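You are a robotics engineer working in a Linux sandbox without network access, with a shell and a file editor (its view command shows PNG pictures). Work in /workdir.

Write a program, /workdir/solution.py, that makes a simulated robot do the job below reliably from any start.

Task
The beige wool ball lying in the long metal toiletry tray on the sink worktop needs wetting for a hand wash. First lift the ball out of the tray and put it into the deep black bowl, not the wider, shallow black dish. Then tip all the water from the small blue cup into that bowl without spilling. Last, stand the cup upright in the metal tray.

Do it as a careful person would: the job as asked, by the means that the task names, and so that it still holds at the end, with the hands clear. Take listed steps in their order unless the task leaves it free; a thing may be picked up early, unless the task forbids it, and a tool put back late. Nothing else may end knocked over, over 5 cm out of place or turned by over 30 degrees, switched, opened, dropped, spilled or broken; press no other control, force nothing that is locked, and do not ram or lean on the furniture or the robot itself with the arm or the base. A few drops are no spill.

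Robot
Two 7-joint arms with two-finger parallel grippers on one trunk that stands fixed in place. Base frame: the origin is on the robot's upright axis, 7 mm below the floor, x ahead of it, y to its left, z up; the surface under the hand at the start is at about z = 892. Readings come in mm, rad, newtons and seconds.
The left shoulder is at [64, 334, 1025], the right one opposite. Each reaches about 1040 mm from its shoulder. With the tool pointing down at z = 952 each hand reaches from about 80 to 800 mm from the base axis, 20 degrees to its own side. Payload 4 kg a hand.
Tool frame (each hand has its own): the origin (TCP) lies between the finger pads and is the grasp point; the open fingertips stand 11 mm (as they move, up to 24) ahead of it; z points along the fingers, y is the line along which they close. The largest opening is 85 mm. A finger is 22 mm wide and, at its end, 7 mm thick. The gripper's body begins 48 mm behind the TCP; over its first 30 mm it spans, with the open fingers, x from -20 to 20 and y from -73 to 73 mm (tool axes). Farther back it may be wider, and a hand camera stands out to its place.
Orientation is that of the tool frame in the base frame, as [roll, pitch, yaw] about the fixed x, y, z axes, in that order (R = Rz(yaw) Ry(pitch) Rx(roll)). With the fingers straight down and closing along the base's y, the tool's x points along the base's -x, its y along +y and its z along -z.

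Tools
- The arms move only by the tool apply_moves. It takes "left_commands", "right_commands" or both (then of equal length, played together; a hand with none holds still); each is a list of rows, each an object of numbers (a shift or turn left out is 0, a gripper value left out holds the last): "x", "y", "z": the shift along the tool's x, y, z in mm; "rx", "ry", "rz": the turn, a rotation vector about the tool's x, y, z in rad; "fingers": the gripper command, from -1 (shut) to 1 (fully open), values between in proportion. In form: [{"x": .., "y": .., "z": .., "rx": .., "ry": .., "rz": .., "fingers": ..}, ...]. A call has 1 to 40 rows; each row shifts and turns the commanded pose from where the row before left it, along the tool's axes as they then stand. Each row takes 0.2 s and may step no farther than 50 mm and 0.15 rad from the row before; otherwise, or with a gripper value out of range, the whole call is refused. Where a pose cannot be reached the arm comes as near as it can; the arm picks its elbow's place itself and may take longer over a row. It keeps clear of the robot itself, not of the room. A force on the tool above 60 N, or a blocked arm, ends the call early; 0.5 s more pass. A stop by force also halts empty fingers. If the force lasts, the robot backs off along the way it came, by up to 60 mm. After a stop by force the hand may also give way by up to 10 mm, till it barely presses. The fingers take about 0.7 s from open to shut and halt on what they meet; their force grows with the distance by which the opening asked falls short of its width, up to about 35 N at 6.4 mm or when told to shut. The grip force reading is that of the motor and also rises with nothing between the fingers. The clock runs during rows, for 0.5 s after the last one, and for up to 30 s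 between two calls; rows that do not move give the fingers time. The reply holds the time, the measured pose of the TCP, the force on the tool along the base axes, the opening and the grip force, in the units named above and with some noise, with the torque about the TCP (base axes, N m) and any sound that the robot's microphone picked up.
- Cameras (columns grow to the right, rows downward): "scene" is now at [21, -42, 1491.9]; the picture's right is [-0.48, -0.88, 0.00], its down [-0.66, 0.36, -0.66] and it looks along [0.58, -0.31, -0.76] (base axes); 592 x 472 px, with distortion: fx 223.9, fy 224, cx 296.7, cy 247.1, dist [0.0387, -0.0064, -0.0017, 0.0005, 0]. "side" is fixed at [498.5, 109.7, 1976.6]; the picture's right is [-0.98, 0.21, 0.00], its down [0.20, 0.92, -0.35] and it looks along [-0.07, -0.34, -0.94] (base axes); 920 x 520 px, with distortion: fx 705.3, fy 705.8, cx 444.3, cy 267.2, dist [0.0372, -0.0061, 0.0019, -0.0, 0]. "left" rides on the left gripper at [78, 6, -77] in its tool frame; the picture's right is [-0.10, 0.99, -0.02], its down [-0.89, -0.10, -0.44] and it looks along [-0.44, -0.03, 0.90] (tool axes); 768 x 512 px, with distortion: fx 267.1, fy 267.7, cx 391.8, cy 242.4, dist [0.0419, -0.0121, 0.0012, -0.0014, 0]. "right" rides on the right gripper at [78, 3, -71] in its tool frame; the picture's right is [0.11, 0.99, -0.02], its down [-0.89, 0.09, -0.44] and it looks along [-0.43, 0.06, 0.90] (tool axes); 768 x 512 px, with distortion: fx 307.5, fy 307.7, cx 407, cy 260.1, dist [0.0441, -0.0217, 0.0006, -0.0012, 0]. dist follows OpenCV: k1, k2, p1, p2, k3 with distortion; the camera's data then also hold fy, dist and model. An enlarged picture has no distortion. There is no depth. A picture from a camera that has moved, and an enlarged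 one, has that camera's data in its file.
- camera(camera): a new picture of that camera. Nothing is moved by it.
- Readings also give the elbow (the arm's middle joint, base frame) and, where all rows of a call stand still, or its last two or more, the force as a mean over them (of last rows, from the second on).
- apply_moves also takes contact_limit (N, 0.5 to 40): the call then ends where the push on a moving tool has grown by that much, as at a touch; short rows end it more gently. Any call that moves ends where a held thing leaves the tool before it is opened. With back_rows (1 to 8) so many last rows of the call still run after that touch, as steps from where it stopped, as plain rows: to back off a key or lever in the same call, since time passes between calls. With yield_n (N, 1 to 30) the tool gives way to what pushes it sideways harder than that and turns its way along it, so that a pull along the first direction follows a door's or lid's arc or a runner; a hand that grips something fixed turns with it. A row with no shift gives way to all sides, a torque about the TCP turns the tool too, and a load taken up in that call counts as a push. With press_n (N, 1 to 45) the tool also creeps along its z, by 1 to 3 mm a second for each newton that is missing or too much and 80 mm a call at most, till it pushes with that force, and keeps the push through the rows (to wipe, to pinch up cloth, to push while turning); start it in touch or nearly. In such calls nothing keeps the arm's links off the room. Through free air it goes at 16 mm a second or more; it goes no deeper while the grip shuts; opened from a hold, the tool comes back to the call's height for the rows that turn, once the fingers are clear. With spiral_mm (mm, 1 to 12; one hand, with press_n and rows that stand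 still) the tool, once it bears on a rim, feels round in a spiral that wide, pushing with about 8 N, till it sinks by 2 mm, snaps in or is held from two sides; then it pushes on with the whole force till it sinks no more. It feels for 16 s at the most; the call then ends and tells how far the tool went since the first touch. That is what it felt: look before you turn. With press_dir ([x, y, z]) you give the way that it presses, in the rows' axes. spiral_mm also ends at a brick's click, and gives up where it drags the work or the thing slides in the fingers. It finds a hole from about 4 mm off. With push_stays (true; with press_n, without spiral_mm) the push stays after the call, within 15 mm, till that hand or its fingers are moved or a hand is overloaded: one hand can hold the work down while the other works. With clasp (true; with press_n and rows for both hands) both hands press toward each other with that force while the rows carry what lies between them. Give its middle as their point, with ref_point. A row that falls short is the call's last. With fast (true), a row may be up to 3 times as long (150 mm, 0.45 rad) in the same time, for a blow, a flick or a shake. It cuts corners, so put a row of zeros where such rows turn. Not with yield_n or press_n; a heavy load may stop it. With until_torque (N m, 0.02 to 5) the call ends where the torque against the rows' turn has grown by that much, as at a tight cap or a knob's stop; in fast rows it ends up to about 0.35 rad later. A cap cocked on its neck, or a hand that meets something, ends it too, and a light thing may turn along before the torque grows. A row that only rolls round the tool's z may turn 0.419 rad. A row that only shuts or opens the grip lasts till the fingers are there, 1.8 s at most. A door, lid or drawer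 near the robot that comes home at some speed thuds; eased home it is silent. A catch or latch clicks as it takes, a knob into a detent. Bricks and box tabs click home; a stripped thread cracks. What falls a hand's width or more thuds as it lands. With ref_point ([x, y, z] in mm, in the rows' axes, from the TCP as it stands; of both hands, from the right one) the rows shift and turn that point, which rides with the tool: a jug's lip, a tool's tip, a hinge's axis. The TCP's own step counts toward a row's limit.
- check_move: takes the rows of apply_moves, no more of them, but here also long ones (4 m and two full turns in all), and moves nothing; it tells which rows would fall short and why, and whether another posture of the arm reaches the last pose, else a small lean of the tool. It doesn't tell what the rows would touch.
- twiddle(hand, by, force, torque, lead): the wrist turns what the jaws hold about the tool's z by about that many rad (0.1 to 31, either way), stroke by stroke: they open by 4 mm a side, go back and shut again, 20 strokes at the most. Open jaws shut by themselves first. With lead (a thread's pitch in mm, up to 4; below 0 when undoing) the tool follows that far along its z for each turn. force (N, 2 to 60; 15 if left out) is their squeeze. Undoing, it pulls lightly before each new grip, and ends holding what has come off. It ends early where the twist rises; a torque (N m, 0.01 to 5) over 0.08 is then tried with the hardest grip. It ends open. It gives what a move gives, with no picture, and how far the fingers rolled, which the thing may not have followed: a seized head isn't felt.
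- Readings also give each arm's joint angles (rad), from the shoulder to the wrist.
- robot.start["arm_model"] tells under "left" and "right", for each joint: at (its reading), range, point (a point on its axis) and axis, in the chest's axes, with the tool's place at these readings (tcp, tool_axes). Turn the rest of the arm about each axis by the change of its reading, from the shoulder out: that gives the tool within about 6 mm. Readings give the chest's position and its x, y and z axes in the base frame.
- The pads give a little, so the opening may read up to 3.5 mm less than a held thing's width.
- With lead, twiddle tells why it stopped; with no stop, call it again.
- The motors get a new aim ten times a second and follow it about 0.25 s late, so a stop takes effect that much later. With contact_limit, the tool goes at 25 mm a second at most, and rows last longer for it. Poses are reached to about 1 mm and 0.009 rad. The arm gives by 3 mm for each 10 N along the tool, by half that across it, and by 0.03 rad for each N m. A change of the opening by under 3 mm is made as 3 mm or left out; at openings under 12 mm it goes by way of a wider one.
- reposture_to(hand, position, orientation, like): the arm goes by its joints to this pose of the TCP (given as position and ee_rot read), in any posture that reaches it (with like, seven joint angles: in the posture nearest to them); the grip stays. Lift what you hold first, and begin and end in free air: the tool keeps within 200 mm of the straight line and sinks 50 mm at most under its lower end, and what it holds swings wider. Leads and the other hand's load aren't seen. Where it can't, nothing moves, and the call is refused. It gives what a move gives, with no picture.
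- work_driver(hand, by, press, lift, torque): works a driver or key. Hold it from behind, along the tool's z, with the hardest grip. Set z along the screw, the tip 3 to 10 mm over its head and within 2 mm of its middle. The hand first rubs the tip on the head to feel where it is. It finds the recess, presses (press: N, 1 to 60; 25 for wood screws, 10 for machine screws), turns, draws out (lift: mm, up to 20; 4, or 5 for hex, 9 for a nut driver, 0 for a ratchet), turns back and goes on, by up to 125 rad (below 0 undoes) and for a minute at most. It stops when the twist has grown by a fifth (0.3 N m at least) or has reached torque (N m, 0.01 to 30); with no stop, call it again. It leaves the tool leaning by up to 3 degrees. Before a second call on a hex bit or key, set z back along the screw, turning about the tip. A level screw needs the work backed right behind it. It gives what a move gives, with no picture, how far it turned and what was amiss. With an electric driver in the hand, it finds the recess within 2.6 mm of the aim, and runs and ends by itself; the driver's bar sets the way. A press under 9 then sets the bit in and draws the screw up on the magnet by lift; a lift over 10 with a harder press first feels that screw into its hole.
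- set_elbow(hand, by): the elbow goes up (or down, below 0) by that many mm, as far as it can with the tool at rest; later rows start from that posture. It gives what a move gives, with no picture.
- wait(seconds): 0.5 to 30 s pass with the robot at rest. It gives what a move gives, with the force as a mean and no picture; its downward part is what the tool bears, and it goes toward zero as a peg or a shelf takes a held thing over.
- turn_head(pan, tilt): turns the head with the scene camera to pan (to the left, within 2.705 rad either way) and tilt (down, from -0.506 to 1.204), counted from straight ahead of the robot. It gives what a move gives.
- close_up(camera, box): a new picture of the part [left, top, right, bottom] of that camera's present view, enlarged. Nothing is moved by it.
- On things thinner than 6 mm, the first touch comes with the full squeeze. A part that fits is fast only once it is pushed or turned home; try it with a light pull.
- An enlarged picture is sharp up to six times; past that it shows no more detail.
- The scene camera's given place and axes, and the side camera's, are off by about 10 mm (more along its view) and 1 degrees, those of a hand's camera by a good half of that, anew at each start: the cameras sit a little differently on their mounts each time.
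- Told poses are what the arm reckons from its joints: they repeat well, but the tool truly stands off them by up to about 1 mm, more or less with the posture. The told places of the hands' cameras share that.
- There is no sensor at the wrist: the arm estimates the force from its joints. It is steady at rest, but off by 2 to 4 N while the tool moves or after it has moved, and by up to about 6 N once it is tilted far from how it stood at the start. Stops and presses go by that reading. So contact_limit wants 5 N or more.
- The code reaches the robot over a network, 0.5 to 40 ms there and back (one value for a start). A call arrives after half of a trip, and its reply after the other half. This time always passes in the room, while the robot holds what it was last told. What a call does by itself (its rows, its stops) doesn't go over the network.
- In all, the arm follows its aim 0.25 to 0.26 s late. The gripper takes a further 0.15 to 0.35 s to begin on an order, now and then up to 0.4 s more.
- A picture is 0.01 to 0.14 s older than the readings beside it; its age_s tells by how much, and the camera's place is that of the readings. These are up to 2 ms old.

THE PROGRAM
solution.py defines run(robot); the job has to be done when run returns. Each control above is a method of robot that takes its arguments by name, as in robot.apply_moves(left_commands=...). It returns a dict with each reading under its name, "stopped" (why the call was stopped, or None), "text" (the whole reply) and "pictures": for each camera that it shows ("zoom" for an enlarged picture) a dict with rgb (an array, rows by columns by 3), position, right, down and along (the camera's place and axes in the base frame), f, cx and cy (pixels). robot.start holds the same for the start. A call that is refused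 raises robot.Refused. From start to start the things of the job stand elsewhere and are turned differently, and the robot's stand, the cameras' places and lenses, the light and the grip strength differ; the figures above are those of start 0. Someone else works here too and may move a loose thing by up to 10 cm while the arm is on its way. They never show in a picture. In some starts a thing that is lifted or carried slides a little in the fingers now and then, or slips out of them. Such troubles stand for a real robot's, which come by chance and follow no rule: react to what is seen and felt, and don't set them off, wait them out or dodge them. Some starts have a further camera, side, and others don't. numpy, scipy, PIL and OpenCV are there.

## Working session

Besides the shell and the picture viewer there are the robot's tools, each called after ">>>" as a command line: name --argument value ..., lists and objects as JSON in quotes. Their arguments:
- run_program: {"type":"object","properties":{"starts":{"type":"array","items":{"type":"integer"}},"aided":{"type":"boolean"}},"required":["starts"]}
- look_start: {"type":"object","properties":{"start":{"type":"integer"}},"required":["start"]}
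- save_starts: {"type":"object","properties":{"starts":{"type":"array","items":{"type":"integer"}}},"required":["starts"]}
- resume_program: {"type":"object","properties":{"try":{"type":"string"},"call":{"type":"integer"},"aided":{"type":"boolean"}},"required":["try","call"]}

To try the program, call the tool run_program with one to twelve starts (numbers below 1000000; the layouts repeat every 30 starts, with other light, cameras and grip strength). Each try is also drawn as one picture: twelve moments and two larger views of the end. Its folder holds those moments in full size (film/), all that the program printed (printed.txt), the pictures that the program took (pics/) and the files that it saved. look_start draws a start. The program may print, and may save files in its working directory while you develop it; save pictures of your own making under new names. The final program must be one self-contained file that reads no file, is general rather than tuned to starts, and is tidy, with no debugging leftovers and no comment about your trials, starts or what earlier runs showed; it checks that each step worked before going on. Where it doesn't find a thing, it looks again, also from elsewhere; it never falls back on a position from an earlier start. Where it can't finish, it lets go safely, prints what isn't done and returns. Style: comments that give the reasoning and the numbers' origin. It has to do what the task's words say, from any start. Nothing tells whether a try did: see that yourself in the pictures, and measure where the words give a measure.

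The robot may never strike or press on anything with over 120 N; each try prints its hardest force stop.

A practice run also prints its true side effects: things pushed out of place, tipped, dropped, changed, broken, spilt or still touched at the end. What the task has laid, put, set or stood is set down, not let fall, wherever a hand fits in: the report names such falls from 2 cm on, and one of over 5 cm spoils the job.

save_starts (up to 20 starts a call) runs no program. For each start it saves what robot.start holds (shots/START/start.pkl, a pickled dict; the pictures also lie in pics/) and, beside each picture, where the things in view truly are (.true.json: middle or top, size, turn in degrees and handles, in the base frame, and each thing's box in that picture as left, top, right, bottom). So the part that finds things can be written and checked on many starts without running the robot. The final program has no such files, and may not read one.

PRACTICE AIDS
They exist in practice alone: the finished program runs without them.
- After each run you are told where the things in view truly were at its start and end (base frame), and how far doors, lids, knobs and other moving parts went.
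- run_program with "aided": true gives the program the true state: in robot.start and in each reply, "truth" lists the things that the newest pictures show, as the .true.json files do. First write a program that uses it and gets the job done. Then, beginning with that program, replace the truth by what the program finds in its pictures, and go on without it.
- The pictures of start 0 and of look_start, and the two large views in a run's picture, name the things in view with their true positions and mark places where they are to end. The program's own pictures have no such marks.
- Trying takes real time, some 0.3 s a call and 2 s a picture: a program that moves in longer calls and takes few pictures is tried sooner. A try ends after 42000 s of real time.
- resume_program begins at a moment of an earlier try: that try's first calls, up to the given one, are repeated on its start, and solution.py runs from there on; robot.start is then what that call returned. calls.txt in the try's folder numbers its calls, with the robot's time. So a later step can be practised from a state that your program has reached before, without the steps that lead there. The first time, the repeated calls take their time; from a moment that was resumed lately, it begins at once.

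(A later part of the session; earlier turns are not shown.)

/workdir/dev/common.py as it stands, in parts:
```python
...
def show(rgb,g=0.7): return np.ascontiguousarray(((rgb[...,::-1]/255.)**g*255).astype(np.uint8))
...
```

>>> run_program --starts '[650,651,652,653,654,655,656,657,658,659]' --aided false

```text
start 650: the program ran to its end; ended at 116 s after 68 calls; force stops 0; side effects: none; picture: runs/069_start650/film.png
truly, at the start (base frame, mm): wool dryer ball middle [868.0, -120.0, 1014.0], turned -79.0 degrees; black bowl middle [450.0, -341.0, 1020.0], turned 82.0 degrees; detergent cup middle [282.0, -151.0, 990.0], turned 20.0 degrees; silver tray middle [878.0, -202.0, 983.0], turned -178.0 degrees; hair dryer cord middle [363.0, -322.0, 999.0]; hair drawer middle [464.0, -238.0, 833.0], slid to 0.0 (shut 0.0, open 400.0); hair dryer stand middle [722.0, -297.0, 1279.0], turned -178.0 degrees
truly, at the end (base frame, mm): wool dryer ball middle [445.0, -380.0, 1016.0], turned -138.0 degrees; black bowl middle [450.0, -341.0, 1020.0], turned 82.0 degrees; detergent cup middle [874.0, -126.0, 995.0], turned 45.0 degrees; silver tray middle [878.0, -202.0, 983.0], turned -178.0 degrees; hair oil bottle middle [870.0, -235.0, 1059.0], turned -108.0 degrees; hair dryer stand middle [722.0, -297.0, 1279.0], turned -178.0 degrees; hand cream tube middle [888.0, -298.0, 1082.0], turned -123.0 degrees; cold tap middle [887.0, 220.0, 1019.0], turned to 0.0 degrees (shut 0.0, open 120.0); faucet spout middle [821.0, 278.0, 1083.0], turned to 0.0 degrees (shut -40.0, open 40.0)
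truly, parts that move: hair drawer slides from 0 (shut) to 400 (open) mm: 0 at the start, 0 to 0 on the way, 0 at the end; faucet spout turns from -40 (shut) to 40 (open) degrees: 0 at the start, 0 to 0 on the way, 0 at the end; cold tap turns from 0 (shut) to 120 (open) degrees: 0 at the start, 0 to 0 on the way, 0 at the end; washing machine power button slides from 0 (shut) to 4 (open) mm: -0 at the start, -0 to -0 on the way, -0 at the end
All steps are done.

start 651: the program ran to its end; ended at 116 s after 68 calls; force stops 0; side effects: none; picture: runs/069_start651/film.png
truly, at the start (base frame, mm): wool dryer ball middle [959.0, -257.0, 1025.0], turned 127.0 degrees; black bowl middle [542.0, -332.0, 1030.0], turned 95.0 degrees; detergent cup middle [362.0, -285.0, 1001.0], turned -149.0 degrees; silver tray middle [957.0, -336.0, 994.0], turned 175.0 degrees; hair dryer cord middle [435.0, -382.0, 1011.0]; hair drawer middle [545.0, -318.0, 845.0], slid to 0.0 (shut 0.0, open 398.0); hair dryer stand middle [793.0, -410.0, 1288.0], turned 175.0 degrees
truly, at the end (base frame, mm): wool dryer ball middle [552.0, -335.0, 1027.0], turned 72.0 degrees; black bowl middle [542.0, -332.0, 1030.0], turned 95.0 degrees; detergent cup middle [962.0, -261.0, 1005.0], turned -99.0 degrees; silver tray middle [957.0, -336.0, 994.0], turned 175.0 degrees; hair oil bottle middle [946.0, -367.0, 1061.0], turned -115.0 degrees; hair dryer stand middle [793.0, -410.0, 1288.0], turned 175.0 degrees; hand cream tube middle [955.0, -432.0, 1088.0], turned -130.0 degrees; cold tap middle [1022.0, 79.0, 1029.0], turned to 0.0 degrees (shut 0.0, open 120.0); faucet spout middle [964.0, 144.0, 1094.0], turned to 0.0 degrees (shut -40.0, open 40.0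)
truly, parts that move: hair drawer slides from 0 (shut) to 398 (open) mm: 0 at the start, 0 to 0 on the way, 0 at the end; faucet spout turns from -40 (shut) to 40 (open) degrees: 0 at the start, 0 to 0 on the way, 0 at the end; cold tap turns from 0 (shut) to 120 (open) degrees: 0 at the start, 0 to 0 on the way, 0 at the end
All steps are done.

start 652: the program ran to its end; ended at 168 s after 112 calls; force stops 0; side effects: none; picture: runs/069_start652/film.png
truly, at the start (base frame, mm): wool dryer ball middle [889.0, -77.0, 1029.0], turned 92.0 degrees; black bowl middle [494.0, -305.0, 1034.0], turned -82.0 degrees; detergent cup middle [465.0, -121.0, 1005.0], turned -42.0 degrees; silver tray middle [911.0, -165.0, 998.0], turned -174.0 degrees; hair dryer cord middle [406.0, -314.0, 1015.0]; hair drawer middle [502.0, -230.0, 849.0], slid to 0.0 (shut 0.0, open 399.0); hair dryer stand middle [763.0, -270.0, 1293.0], turned -174.0 degrees; faucet spout middle [821.0, 308.0, 1098.0], turned to 0.0 degrees (shut -40.0, open 40.0)
truly, at the end (base frame, mm): wool dryer ball middle [492.0, -330.0, 1030.0], turned 35.0 degrees; black bowl middle [494.0, -305.0, 1034.0], turned -82.0 degrees; detergent cup middle [904.0, -90.0, 1009.0], turned -16.0 degrees; silver tray middle [911.0, -165.0, 998.0], turned -174.0 degrees; hair oil bottle middle [906.0, -198.0, 1069.0], turned -104.0 degrees; hair dryer stand middle [763.0, -270.0, 1293.0], turned -174.0 degrees; hand cream tube middle [928.0, -260.0, 1096.0], turned -119.0 degrees; cold tap middle [891.0, 256.0, 1033.0], turned to 0.0 degrees (shut 0.0, open 120.0); faucet spout middle [821.0, 308.0, 1098.0], turned to 0.0 degrees (shut -40.0, open 40.0)
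truly, parts that move: hair drawer slides from 0 (shut) to 399 (open) mm: 0 at the start, 0 to 0 on the way, 0 at the end; faucet spout turns from -40 (shut) to 40 (open) degrees: 0 at the start, 0 to 0 on the way, 0 at the end; cold tap turns from 0 (shut) to 120 (open) degrees: 0 at the start, 0 to 0 on the way, 0 at the end; washing machine power button slides from 0 (shut) to 4 (open) mm: -0 at the start, -0 to -0 on the way, -0 at the end
Trouble: the cup has slid down in the fingers
Trouble: the cup has slid down in the fingers
All steps are done.

start 653: the program ran to its end; ended at 119 s after 68 calls; force stops 0; side effects: none; picture: runs/069_start653/film.png
truly, at the start (base frame, mm): wool dryer ball middle [941.0, -119.0, 1027.0], turned -155.0 degrees; black bowl middle [564.0, -379.0, 1032.0], turned -3.0 degrees; detergent cup middle [353.0, -171.0, 1002.0], turned -179.0 degrees; silver tray middle [963.0, -197.0, 995.0], turned -174.0 degrees; hair dryer cord middle [451.0, -347.0, 1012.0]; hair drawer middle [548.0, -262.0, 844.0], slid to 0.0 (shut 0.0, open 404.0); hair dryer stand middle [813.0, -303.0, 1294.0], turned -174.0 degrees
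truly, at the end (base frame, mm): wool dryer ball middle [540.0, -387.0, 1028.0], turned 142.0 degrees; black bowl middle [564.0, -379.0, 1032.0], turned -3.0 degrees; detergent cup middle [953.0, -121.0, 1007.0], turned -145.0 degrees; silver tray middle [963.0, -197.0, 995.0], turned -174.0 degrees; hair oil bottle middle [958.0, -230.0, 1072.0], turned -104.0 degrees; hair dryer stand middle [813.0, -303.0, 1294.0], turned -174.0 degrees; hand cream tube middle [980.0, -293.0, 1097.0], turned -119.0 degrees; cold tap middle [944.0, 229.0, 1031.0], turned to 0.0 degrees (shut 0.0, open 120.0); faucet spout middle [873.0, 283.0, 1096.0], turned to 0.0 degrees (shut -40.0, open 40.0)
truly, parts that move: hair drawer slides from 0 (shut) to 404 (open) mm: 0 at the start, 0 to 0 on the way, 0 at the end; faucet spout turns from -40 (shut) to 40 (open) degrees: 0 at the start, 0 to 0 on the way, 0 at the end; cold tap turns from 0 (shut) to 120 (open) degrees: 0 at the start, 0 to 0 on the way, 0 at the end; washing machine power button slides from 0 (shut) to 4 (open) mm: -0 at the start, -0 to -0 on the way, -0 at the end
All steps are done.

start 654: the program ran to its end; ended at 133 s after 83 calls; force stops 0; side effects: none; picture: runs/069_start654/film.png
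truly, at the start (base frame, mm): wool dryer ball middle [774.0, -325.0, 922.0], turned 98.0 degrees; black bowl middle [481.0, -345.0, 926.0], turned 174.0 degrees; detergent cup middle [275.0, -254.0, 900.0], turned -110.0 degrees; silver tray middle [776.0, -407.0, 894.0], turned 174.0 degrees; hair dryer cord middle [305.0, -443.0, 909.0]; hair dryer switch middle [602.0, -468.0, 1453.0], slid to 0.0 (shut 0.0, open 23.0); hair dryer stand middle [627.0, -471.0, 1158.0], turned 174.0 degrees
truly, at the end (base frame, mm): wool dryer ball middle [473.0, -371.0, 923.0], turned 28.0 degrees; black bowl middle [481.0, -345.0, 926.0], turned 174.0 degrees; detergent cup middle [782.0, -338.0, 904.0], turned -41.0 degrees; silver tray middle [776.0, -407.0, 894.0], turned 174.0 degrees; hair oil bottle middle [765.0, -434.0, 959.0], turned -116.0 degrees; hair dryer stand middle [627.0, -471.0, 1158.0], turned 174.0 degrees; hand cream tube middle [773.0, -493.0, 973.0], turned -131.0 degrees; cold tap middle [836.0, -34.0, 925.0], turned to 0.0 degrees (shut 0.0, open 120.0); faucet spout middle [785.0, 25.0, 983.0], turned to 0.0 degrees (shut -40.0, open 40.0); hair dryer middle [639.0, -462.0, 1449.0], turned 157.0 degrees; hot tap middle [848.0, 84.0, 925.0], turned to 0.0 degrees (shut 0.0, open 120.0); hair dryer switch middle [602.0, -468.0, 1453.0], slid to 0.0 (shut 0.0, open 23.0)
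truly, parts that move: hair dryer switch slides from 0 (shut) to 23 (open) mm: 0 at the start, 0 to 0 on the way, 0 at the end; faucet spout turns from -40 (shut) to 40 (open) degrees: 0 at the start, 0 to 0 on the way, 0 at the end; cold tap turns from 0 (shut) to 120 (open) degrees: 0 at the start, 0 to 0 on the way, 0 at the end; hot tap turns from 0 (shut) to 120 (open) degrees: 0 at the start, 0 to 0 on the way, 0 at the end; hair drawer slides from 0 (shut) to 357 (open) mm: 0 at the start, 0 to 0 on the way, 0 at the end
Trouble: a move was stopped: stopped in row 7 (right hand): the held thing left the tool; the commanded pose is now the measured one
All steps are done.
The cup fell before it was emptied, so some of the water may have been spilt.

start 655: the program ran to its end; ended at 120 s after 68 calls; force stops 0; side effects: none; picture: runs/069_start655/film.png
truly, at the start (base frame, mm): wool dryer ball middle [928.0, -258.0, 996.0], turned 107.0 degrees; black bowl middle [541.0, -357.0, 1001.0], turned -5.0 degrees; detergent cup middle [358.0, -285.0, 972.0], turned 41.0 degrees; silver tray middle [917.0, -357.0, 965.0], turned 173.0 degrees; hair dryer cord middle [406.0, -386.0, 982.0]; hair drawer middle [515.0, -328.0, 820.0], slid to 0.0 (shut 0.0, open 388.0); hair dryer stand middle [754.0, -424.0, 1252.0], turned 173.0 degrees
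truly, at the end (base frame, mm): wool dryer ball middle [550.0, -366.0, 997.0], turned 26.0 degrees; black bowl middle [541.0, -357.0, 1001.0], turned -5.0 degrees; detergent cup middle [925.0, -283.0, 976.0], turned 85.0 degrees; silver tray middle [917.0, -357.0, 965.0], turned 173.0 degrees; hair oil bottle middle [905.0, -387.0, 1036.0], turned -117.0 degrees; hair dryer stand middle [754.0, -424.0, 1252.0], turned 173.0 degrees; hand cream tube middle [912.0, -450.0, 1056.0], turned -132.0 degrees; cold tap middle [991.0, 47.0, 1000.0], turned to 0.0 degrees (shut 0.0, open 120.0); faucet spout middle [936.0, 112.0, 1062.0], turned to 0.0 degrees (shut -40.0, open 40.0)
truly, parts that move: hair drawer slides from 0 (shut) to 388 (open) mm: 0 at the start, 0 to 0 on the way, 0 at the end; faucet spout turns from -40 (shut) to 40 (open) degrees: 0 at the start, 0 to 0 on the way, 0 at the end; cold tap turns from 0 (shut) to 120 (open) degrees: 0 at the start, 0 to 0 on the way, 0 at the end; hot tap turns from 0 (shut) to 120 (open) degrees: 0 at the start, 0 to 0 on the way, 0 at the end; washing machine power button slides from 0 (shut) to 4 (open) mm: -0 at the start, -0 to -0 on the way, -0 at the end
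All steps are done.

start 656: the program ran to its end; ended at 119 s after 68 calls; force stops 0; side effects: none; picture: runs/069_start656/film.png
truly, at the start (base frame, mm): wool dryer ball middle [911.0, -76.0, 940.0], turned -178.0 degrees; black bowl middle [604.0, -163.0, 945.0], turned -173.0 degrees; detergent cup middle [454.0, -127.0, 918.0], turned 123.0 degrees; silver tray middle [912.0, -161.0, 912.0], turned -173.0 degrees; hair dryer cord middle [450.0, -299.0, 927.0]
truly, at the end (base frame, mm): wool dryer ball middle [607.0, -189.0, 941.0], turned 114.0 degrees; black bowl middle [604.0, -163.0, 945.0], turned -173.0 degrees; detergent cup middle [900.0, -91.0, 922.0], turned -178.0 degrees; silver tray middle [912.0, -161.0, 912.0], turned -173.0 degrees; hair oil bottle middle [908.0, -191.0, 983.0], turned -103.0 degrees; hair dryer stand middle [777.0, -257.0, 1182.0], turned -173.0 degrees; hand cream tube middle [928.0, -247.0, 997.0], turned -118.0 degrees; cold tap middle [891.0, 225.0, 944.0], turned to 0.0 degrees (shut 0.0, open 120.0); faucet spout middle [827.0, 272.0, 1003.0], turned to 0.0 degrees (shut -40.0, open 40.0); hair dryer middle [788.0, -246.0, 1479.0], turned 169.0 degrees; hair dryer switch middle [752.0, -260.0, 1483.0], slid to 0.0 (shut 0.0, open 23.0); hair drawer middle [538.0, -222.0, 775.0], slid to 0.0 (shut 0.0, open 365.0)
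truly, parts that move: hair dryer switch slides from 0 (shut) to 23 (open) mm: 0 at the start, 0 to 0 on the way, 0 at the end; faucet spout turns from -40 (shut) to 40 (open) degrees: 0 at the start, 0 to 0 on the way, 0 at the end; cold tap turns from 0 (shut) to 120 (open) degrees: 0 at the start, 0 to 0 on the way, 0 at the end; hot tap turns from 0 (shut) to 120 (open) degrees: 0 at the start, 0 to 0 on the way, 0 at the end; hair drawer slides from 0 (shut) to 365 (open) mm: 0 at the start, 0 to 0 on the way, 0 at the end
All steps are done.

start 657: the program ran to its end; ended at 116 s after 68 calls; force stops 0; side effects: none; picture: runs/069_start657/film.png
truly, at the start (base frame, mm): wool dryer ball middle [810.0, 762.0, 1038.0], turned 157.0 degrees; black bowl middle [588.0, 491.0, 1043.0], turned -137.0 degrees; detergent cup middle [462.0, 378.0, 1013.0], turned 21.0 degrees; silver tray middle [861.0, 694.0, 1006.0], turned -137.0 degrees
truly, at the end (base frame, mm): wool dryer ball middle [583.0, 466.0, 1039.0], turned 87.0 degrees; black bowl middle [588.0, 491.0, 1043.0], turned -137.0 degrees; detergent cup middle [798.0, 759.0, 1017.0], turned 61.0 degrees; silver tray middle [861.0, 694.0, 1006.0], turned -137.0 degrees; hair oil bottle middle [877.0, 665.0, 1074.0], turned -67.0 degrees; hand cream tube middle [932.0, 628.0, 1095.0], turned -82.0 degrees; hair dryer stand middle [804.0, 520.0, 1305.0], turned -137.0 degrees; cold tap middle [591.0, 1025.0, 1042.0], turned to 0.0 degrees (shut 0.0, open 120.0); hot tap middle [500.0, 1123.0, 1042.0], turned to 0.0 degrees (shut 0.0, open 120.0)
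truly, parts that move: hair drawer slides from 0 (shut) to 404 (open) mm: 0 at the start, 0 to 0 on the way, 0 at the end; faucet spout turns from -40 (shut) to 40 (open) degrees: 0 at the start, 0 to 0 on the way, 0 at the end; cold tap turns from 0 (shut) to 120 (open) degrees: 0 at the start, 0 to 0 on the way, 0 at the end; hot tap turns from 0 (shut) to 120 (open) degrees: 0 at the start, 0 to 0 on the way, 0 at the end
All steps are done.

start 658: the program ran to its end; ended at 115 s after 68 calls; force stops 0; side effects: none; picture: runs/069_start658/film.png
truly, at the start (base frame, mm): wool dryer ball middle [938.0, -34.0, 894.0], turned 23.0 degrees; black bowl middle [659.0, -93.0, 898.0], turned -177.0 degrees; detergent cup middle [510.0, -78.0, 873.0], turned 105.0 degrees; silver tray middle [954.0, -115.0, 867.0], turned -177.0 degrees; hair dryer cord middle [505.0, -214.0, 882.0]
truly, at the end (base frame, mm): wool dryer ball middle [684.0, -107.0, 896.0], turned -38.0 degrees; black bowl middle [659.0, -93.0, 898.0], turned -177.0 degrees; detergent cup middle [951.0, -46.0, 877.0], turned 155.0 degrees; silver tray middle [954.0, -115.0, 867.0], turned -177.0 degrees; hair oil bottle middle [948.0, -144.0, 935.0], turned -107.0 degrees; hair dryer stand middle [819.0, -192.0, 1125.0], turned -177.0 degrees; hand cream tube middle [965.0, -199.0, 944.0], turned -122.0 degrees; cold tap middle [956.0, 261.0, 898.0], turned to 0.0 degrees (shut 0.0, open 120.0); faucet spout middle [897.0, 311.0, 954.0], turned to 0.0 degrees (shut -40.0, open 40.0); hair dryer middle [830.0, -182.0, 1409.0], turned 166.0 degrees; hair drawer middle [593.0, -145.0, 736.0], slid to 0.0 (shut 0.0, open 349.0); hair dryer cord middle [505.0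, -214.0, 882.0]; hot tap middle [949.0, 377.0, 898.0], turned to 0.0 degrees (shut 0.0, open 120.0)
truly, parts that move: cold tap turns from 0 (shut) to 120 (open) degrees: 0 at the start, 0 to 0 on the way, 0 at the end; faucet spout turns from -40 (shut) to 40 (open) degrees: 0 at the start, 0 to 0 on the way, 0 at the end; hair drawer slides from 0 (shut) to 349 (open) mm: 0 at the start, 0 to 0 on the way, 0 at the end; hot tap turns from 0 (shut) to 120 (open) degrees: 0 at the start, 0 to 0 on the way, 0 at the end; washing machine power button slides from 0 (shut) to 4 (open) mm: -0 at the start, -0 to -0 on the way, -0 at the end
All steps are done.

start 659: the program ran to its end; ended at 117 s after 68 calls; force stops 0; side effects: none; picture: runs/069_start659/film.png
truly, at the start (base frame, mm): wool dryer ball middle [889.0, -300.0, 1015.0], turned 125.0 degrees; black bowl middle [550.0, -323.0, 1020.0], turned 175.0 degrees; detergent cup middle [360.0, -222.0, 992.0], turned 89.0 degrees; silver tray middle [876.0, -390.0, 985.0], turned 175.0 degrees; hair dryer cord middle [358.0, -433.0, 1002.0]; hair drawer middle [467.0, -370.0, 837.0], slid to 0.0 (shut 0.0, open 394.0); hair dryer stand middle [712.0, -461.0, 1276.0], turned 175.0 degrees
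truly, at the end (base frame, mm): wool dryer ball middle [541.0, -336.0, 1017.0], turned 59.0 degrees; black bowl middle [550.0, -323.0, 1020.0], turned 175.0 degrees; detergent cup middle [883.0, -314.0, 996.0], turned 106.0 degrees; silver tray middle [876.0, -390.0, 985.0], turned 175.0 degrees; hair oil bottle middle [865.0, -420.0, 1059.0], turned -115.0 degrees; hair dryer stand middle [712.0, -461.0, 1276.0], turned 175.0 degrees; hand cream tube middle [874.0, -485.0, 1081.0], turned -130.0 degrees; cold tap middle [941.0, 22.0, 1019.0], turned to 0.0 degrees (shut 0.0, open 120.0); faucet spout middle [884.0, 87.0, 1083.0], turned to 0.0 degrees (shut -40.0, open 40.0)
truly, parts that move: hair drawer slides from 0 (shut) to 394 (open) mm: 0 at the start, 0 to 0 on the way, 0 at the end; faucet spout turns from -40 (shut) to 40 (open) degrees: 0 at the start, 0 to 0 on the way, 0 at the end; cold tap turns from 0 (shut) to 120 (open) degrees: 0 at the start, 0 to 0 on the way, 0 at the end; hot tap turns from 0 (shut) to 120 (open) degrees: 0 at the start, 0 to 0 on the way, 0 at the end
All steps are done.
```

```bash
cd /workdir/dev; md5sum /workdir/solution.py final_v7.py; ls ../runs/069_start654/pics | grep png | tr '\n' ' '; echo; ls ../runs/069_start650/pics | grep png | tr '\n' ' '; echo; sed -n 42,66p ../runs/069_start654/calls.txt | cut -c1-160; cat mont.py
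```

```text
d3ec079837509774c9628117f6152b91  /workdir/solution.py
d3ec079837509774c9628117f6152b91  final_v7.py
000_left.png 000_right.png 000_scene.png 000_side.png 001_scene.png 010_right.png 012_right.png 015_right.png 017_right.png 019_right.png 022_right.png 024_right.png 029_right.png 032_right.png 040_right.png 042_right.png 048_right.png 053_right.png 056_right.png 060_right.png 062_right.png 067_right.png 072_right.png 074_right.png 078_right.png 080_right.png 083_right.png 084_right.png 086_right.png 091_right.png 093_right.png 094_right.png 098_right.png 101_right.png 
000_left.png 000_right.png 000_scene.png 000_side.png 001_scene.png 010_right.png 012_right.png 015_right.png 017_right.png 019_right.png 022_right.png 024_right.png 029_right.png 032_right.png 040_right.png 042_right.png 048_right.png 053_right.png 056_right.png 059_right.png 062_right.png 065_right.png 066_right.png 068_right.png 074_right.png 077_right.png 078_right.png 081_right.png 085_right.png 
42 74.0 s apply_moves
43 74.0 s camera
44 75.8 s apply_moves
45 75.8 s camera
46 79.2 s apply_moves
47 80.9 s apply_moves
48 80.9 s camera
49 82.7 s apply_moves
50 82.7 s camera
51 85.6 s apply_moves
52 87.1 s apply_moves
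53 89.0 s apply_moves
54 89.0 s camera
55 89.9 s set_elbow
56 91.2 s apply_moves
57 92.8 s apply_moves
58 92.8 s camera
59 94.7 s apply_moves
60 94.7 s camera
61 97.8 s apply_moves
62 99.3 s apply_moves
63 99.4 s camera
64 101.1 s apply_moves
65 101.1 s camera
66 107.8 s apply_moves
import sys,cv2,glob,numpy as np,os
def mont(ims,cols=3,w=600,out='/workdir/dev/z.png',names=None):
    h=int(w*2/3);o=[]
    for k,im in enumerate(ims):
        f=min(w/im.shape[1],h/im.shape[0]);r=cv2.resize(im,None,fx=f,fy=f,interpolation=cv2.INTER_AREA if f<1 else cv2.INTER_CUBIC)[:h,:w]
        if r.ndim==2: r=np.dstack([r]*3)
        c=np.zeros((h,w,3),np.uint8);c[:r.shape[0],:r.shape[1]]=r
        if names: cv2.putText(c,str(names[k]),(5,18),0,0.55,(0,255,255),1)
        o.append(c)
    while len(o)%cols:o.append(np.zeros_like(o[0]))
    cv2.imwrite(out,np.vstack([np.hstack(o[k:k+cols]) for k in range(0,len(o),cols)]))
if __name__=='__main__':
    fs=sys.argv[3:]
    mont([cv2.imread(f) for f in fs],int(sys.argv[1]),int(sys.argv[2]),names=[f.split('/')[-3][4:]+' '+os.path.basename(f)[:-4] for f in fs])
```

View /workdir/runs/069_start654/film.png

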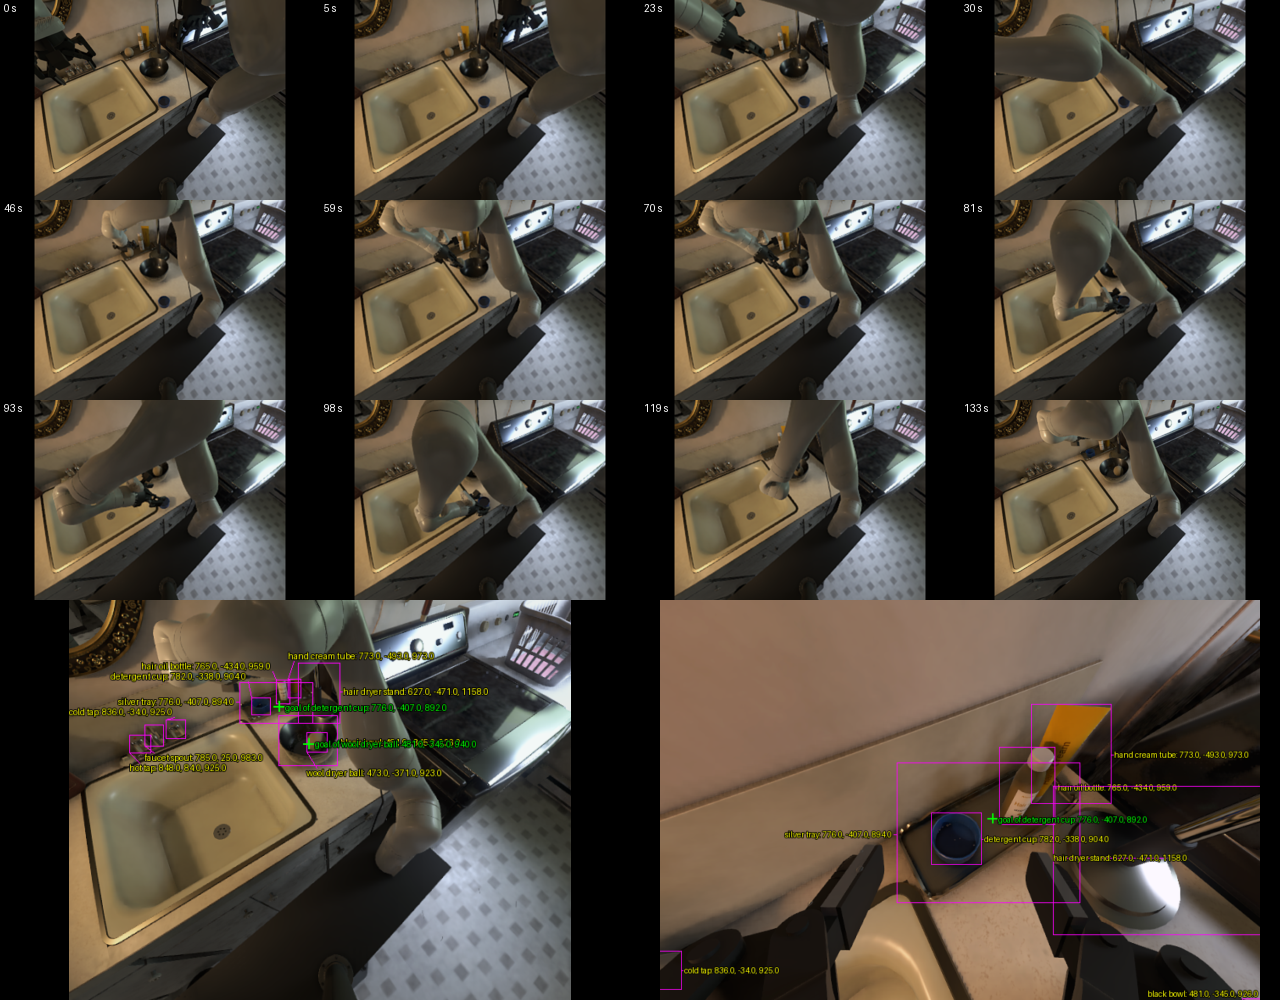

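```bash
cd /workdir/dev; cat > q11.py <<'E'
import sys,glob,cv2,numpy as np
from common import show
o=[]
for d in sorted(sum((glob.glob(f'/workdir/runs/{a}*') for a in sys.argv[1:]),[])):
    F=sorted(f for f in glob.glob(d+'/pics/*.png'))
    for k,n in ((-5,d[18:]),(-1,'end')):
        o.append(cv2.putText(cv2.resize(show(cv2.imread(F[k]))[40:,190:610],(300,337),interpolation=cv2.INTER_AREA),n,(4,16),0,.5,(0,255,255)))
while len(o)%6:o.append(0*o[0])
cv2.imwrite('z2.png',np.vstack([np.hstack(o[k:k+6]) for k in range(0,len(o),6)]))
E
python3 q11.py 069; R=../runs/069_start654/pics; python3 mont.py 2 768 $R/056_right.png $R/072_right.png $R/062_right.png $R/078_right.png
```

```text
(no output)
```

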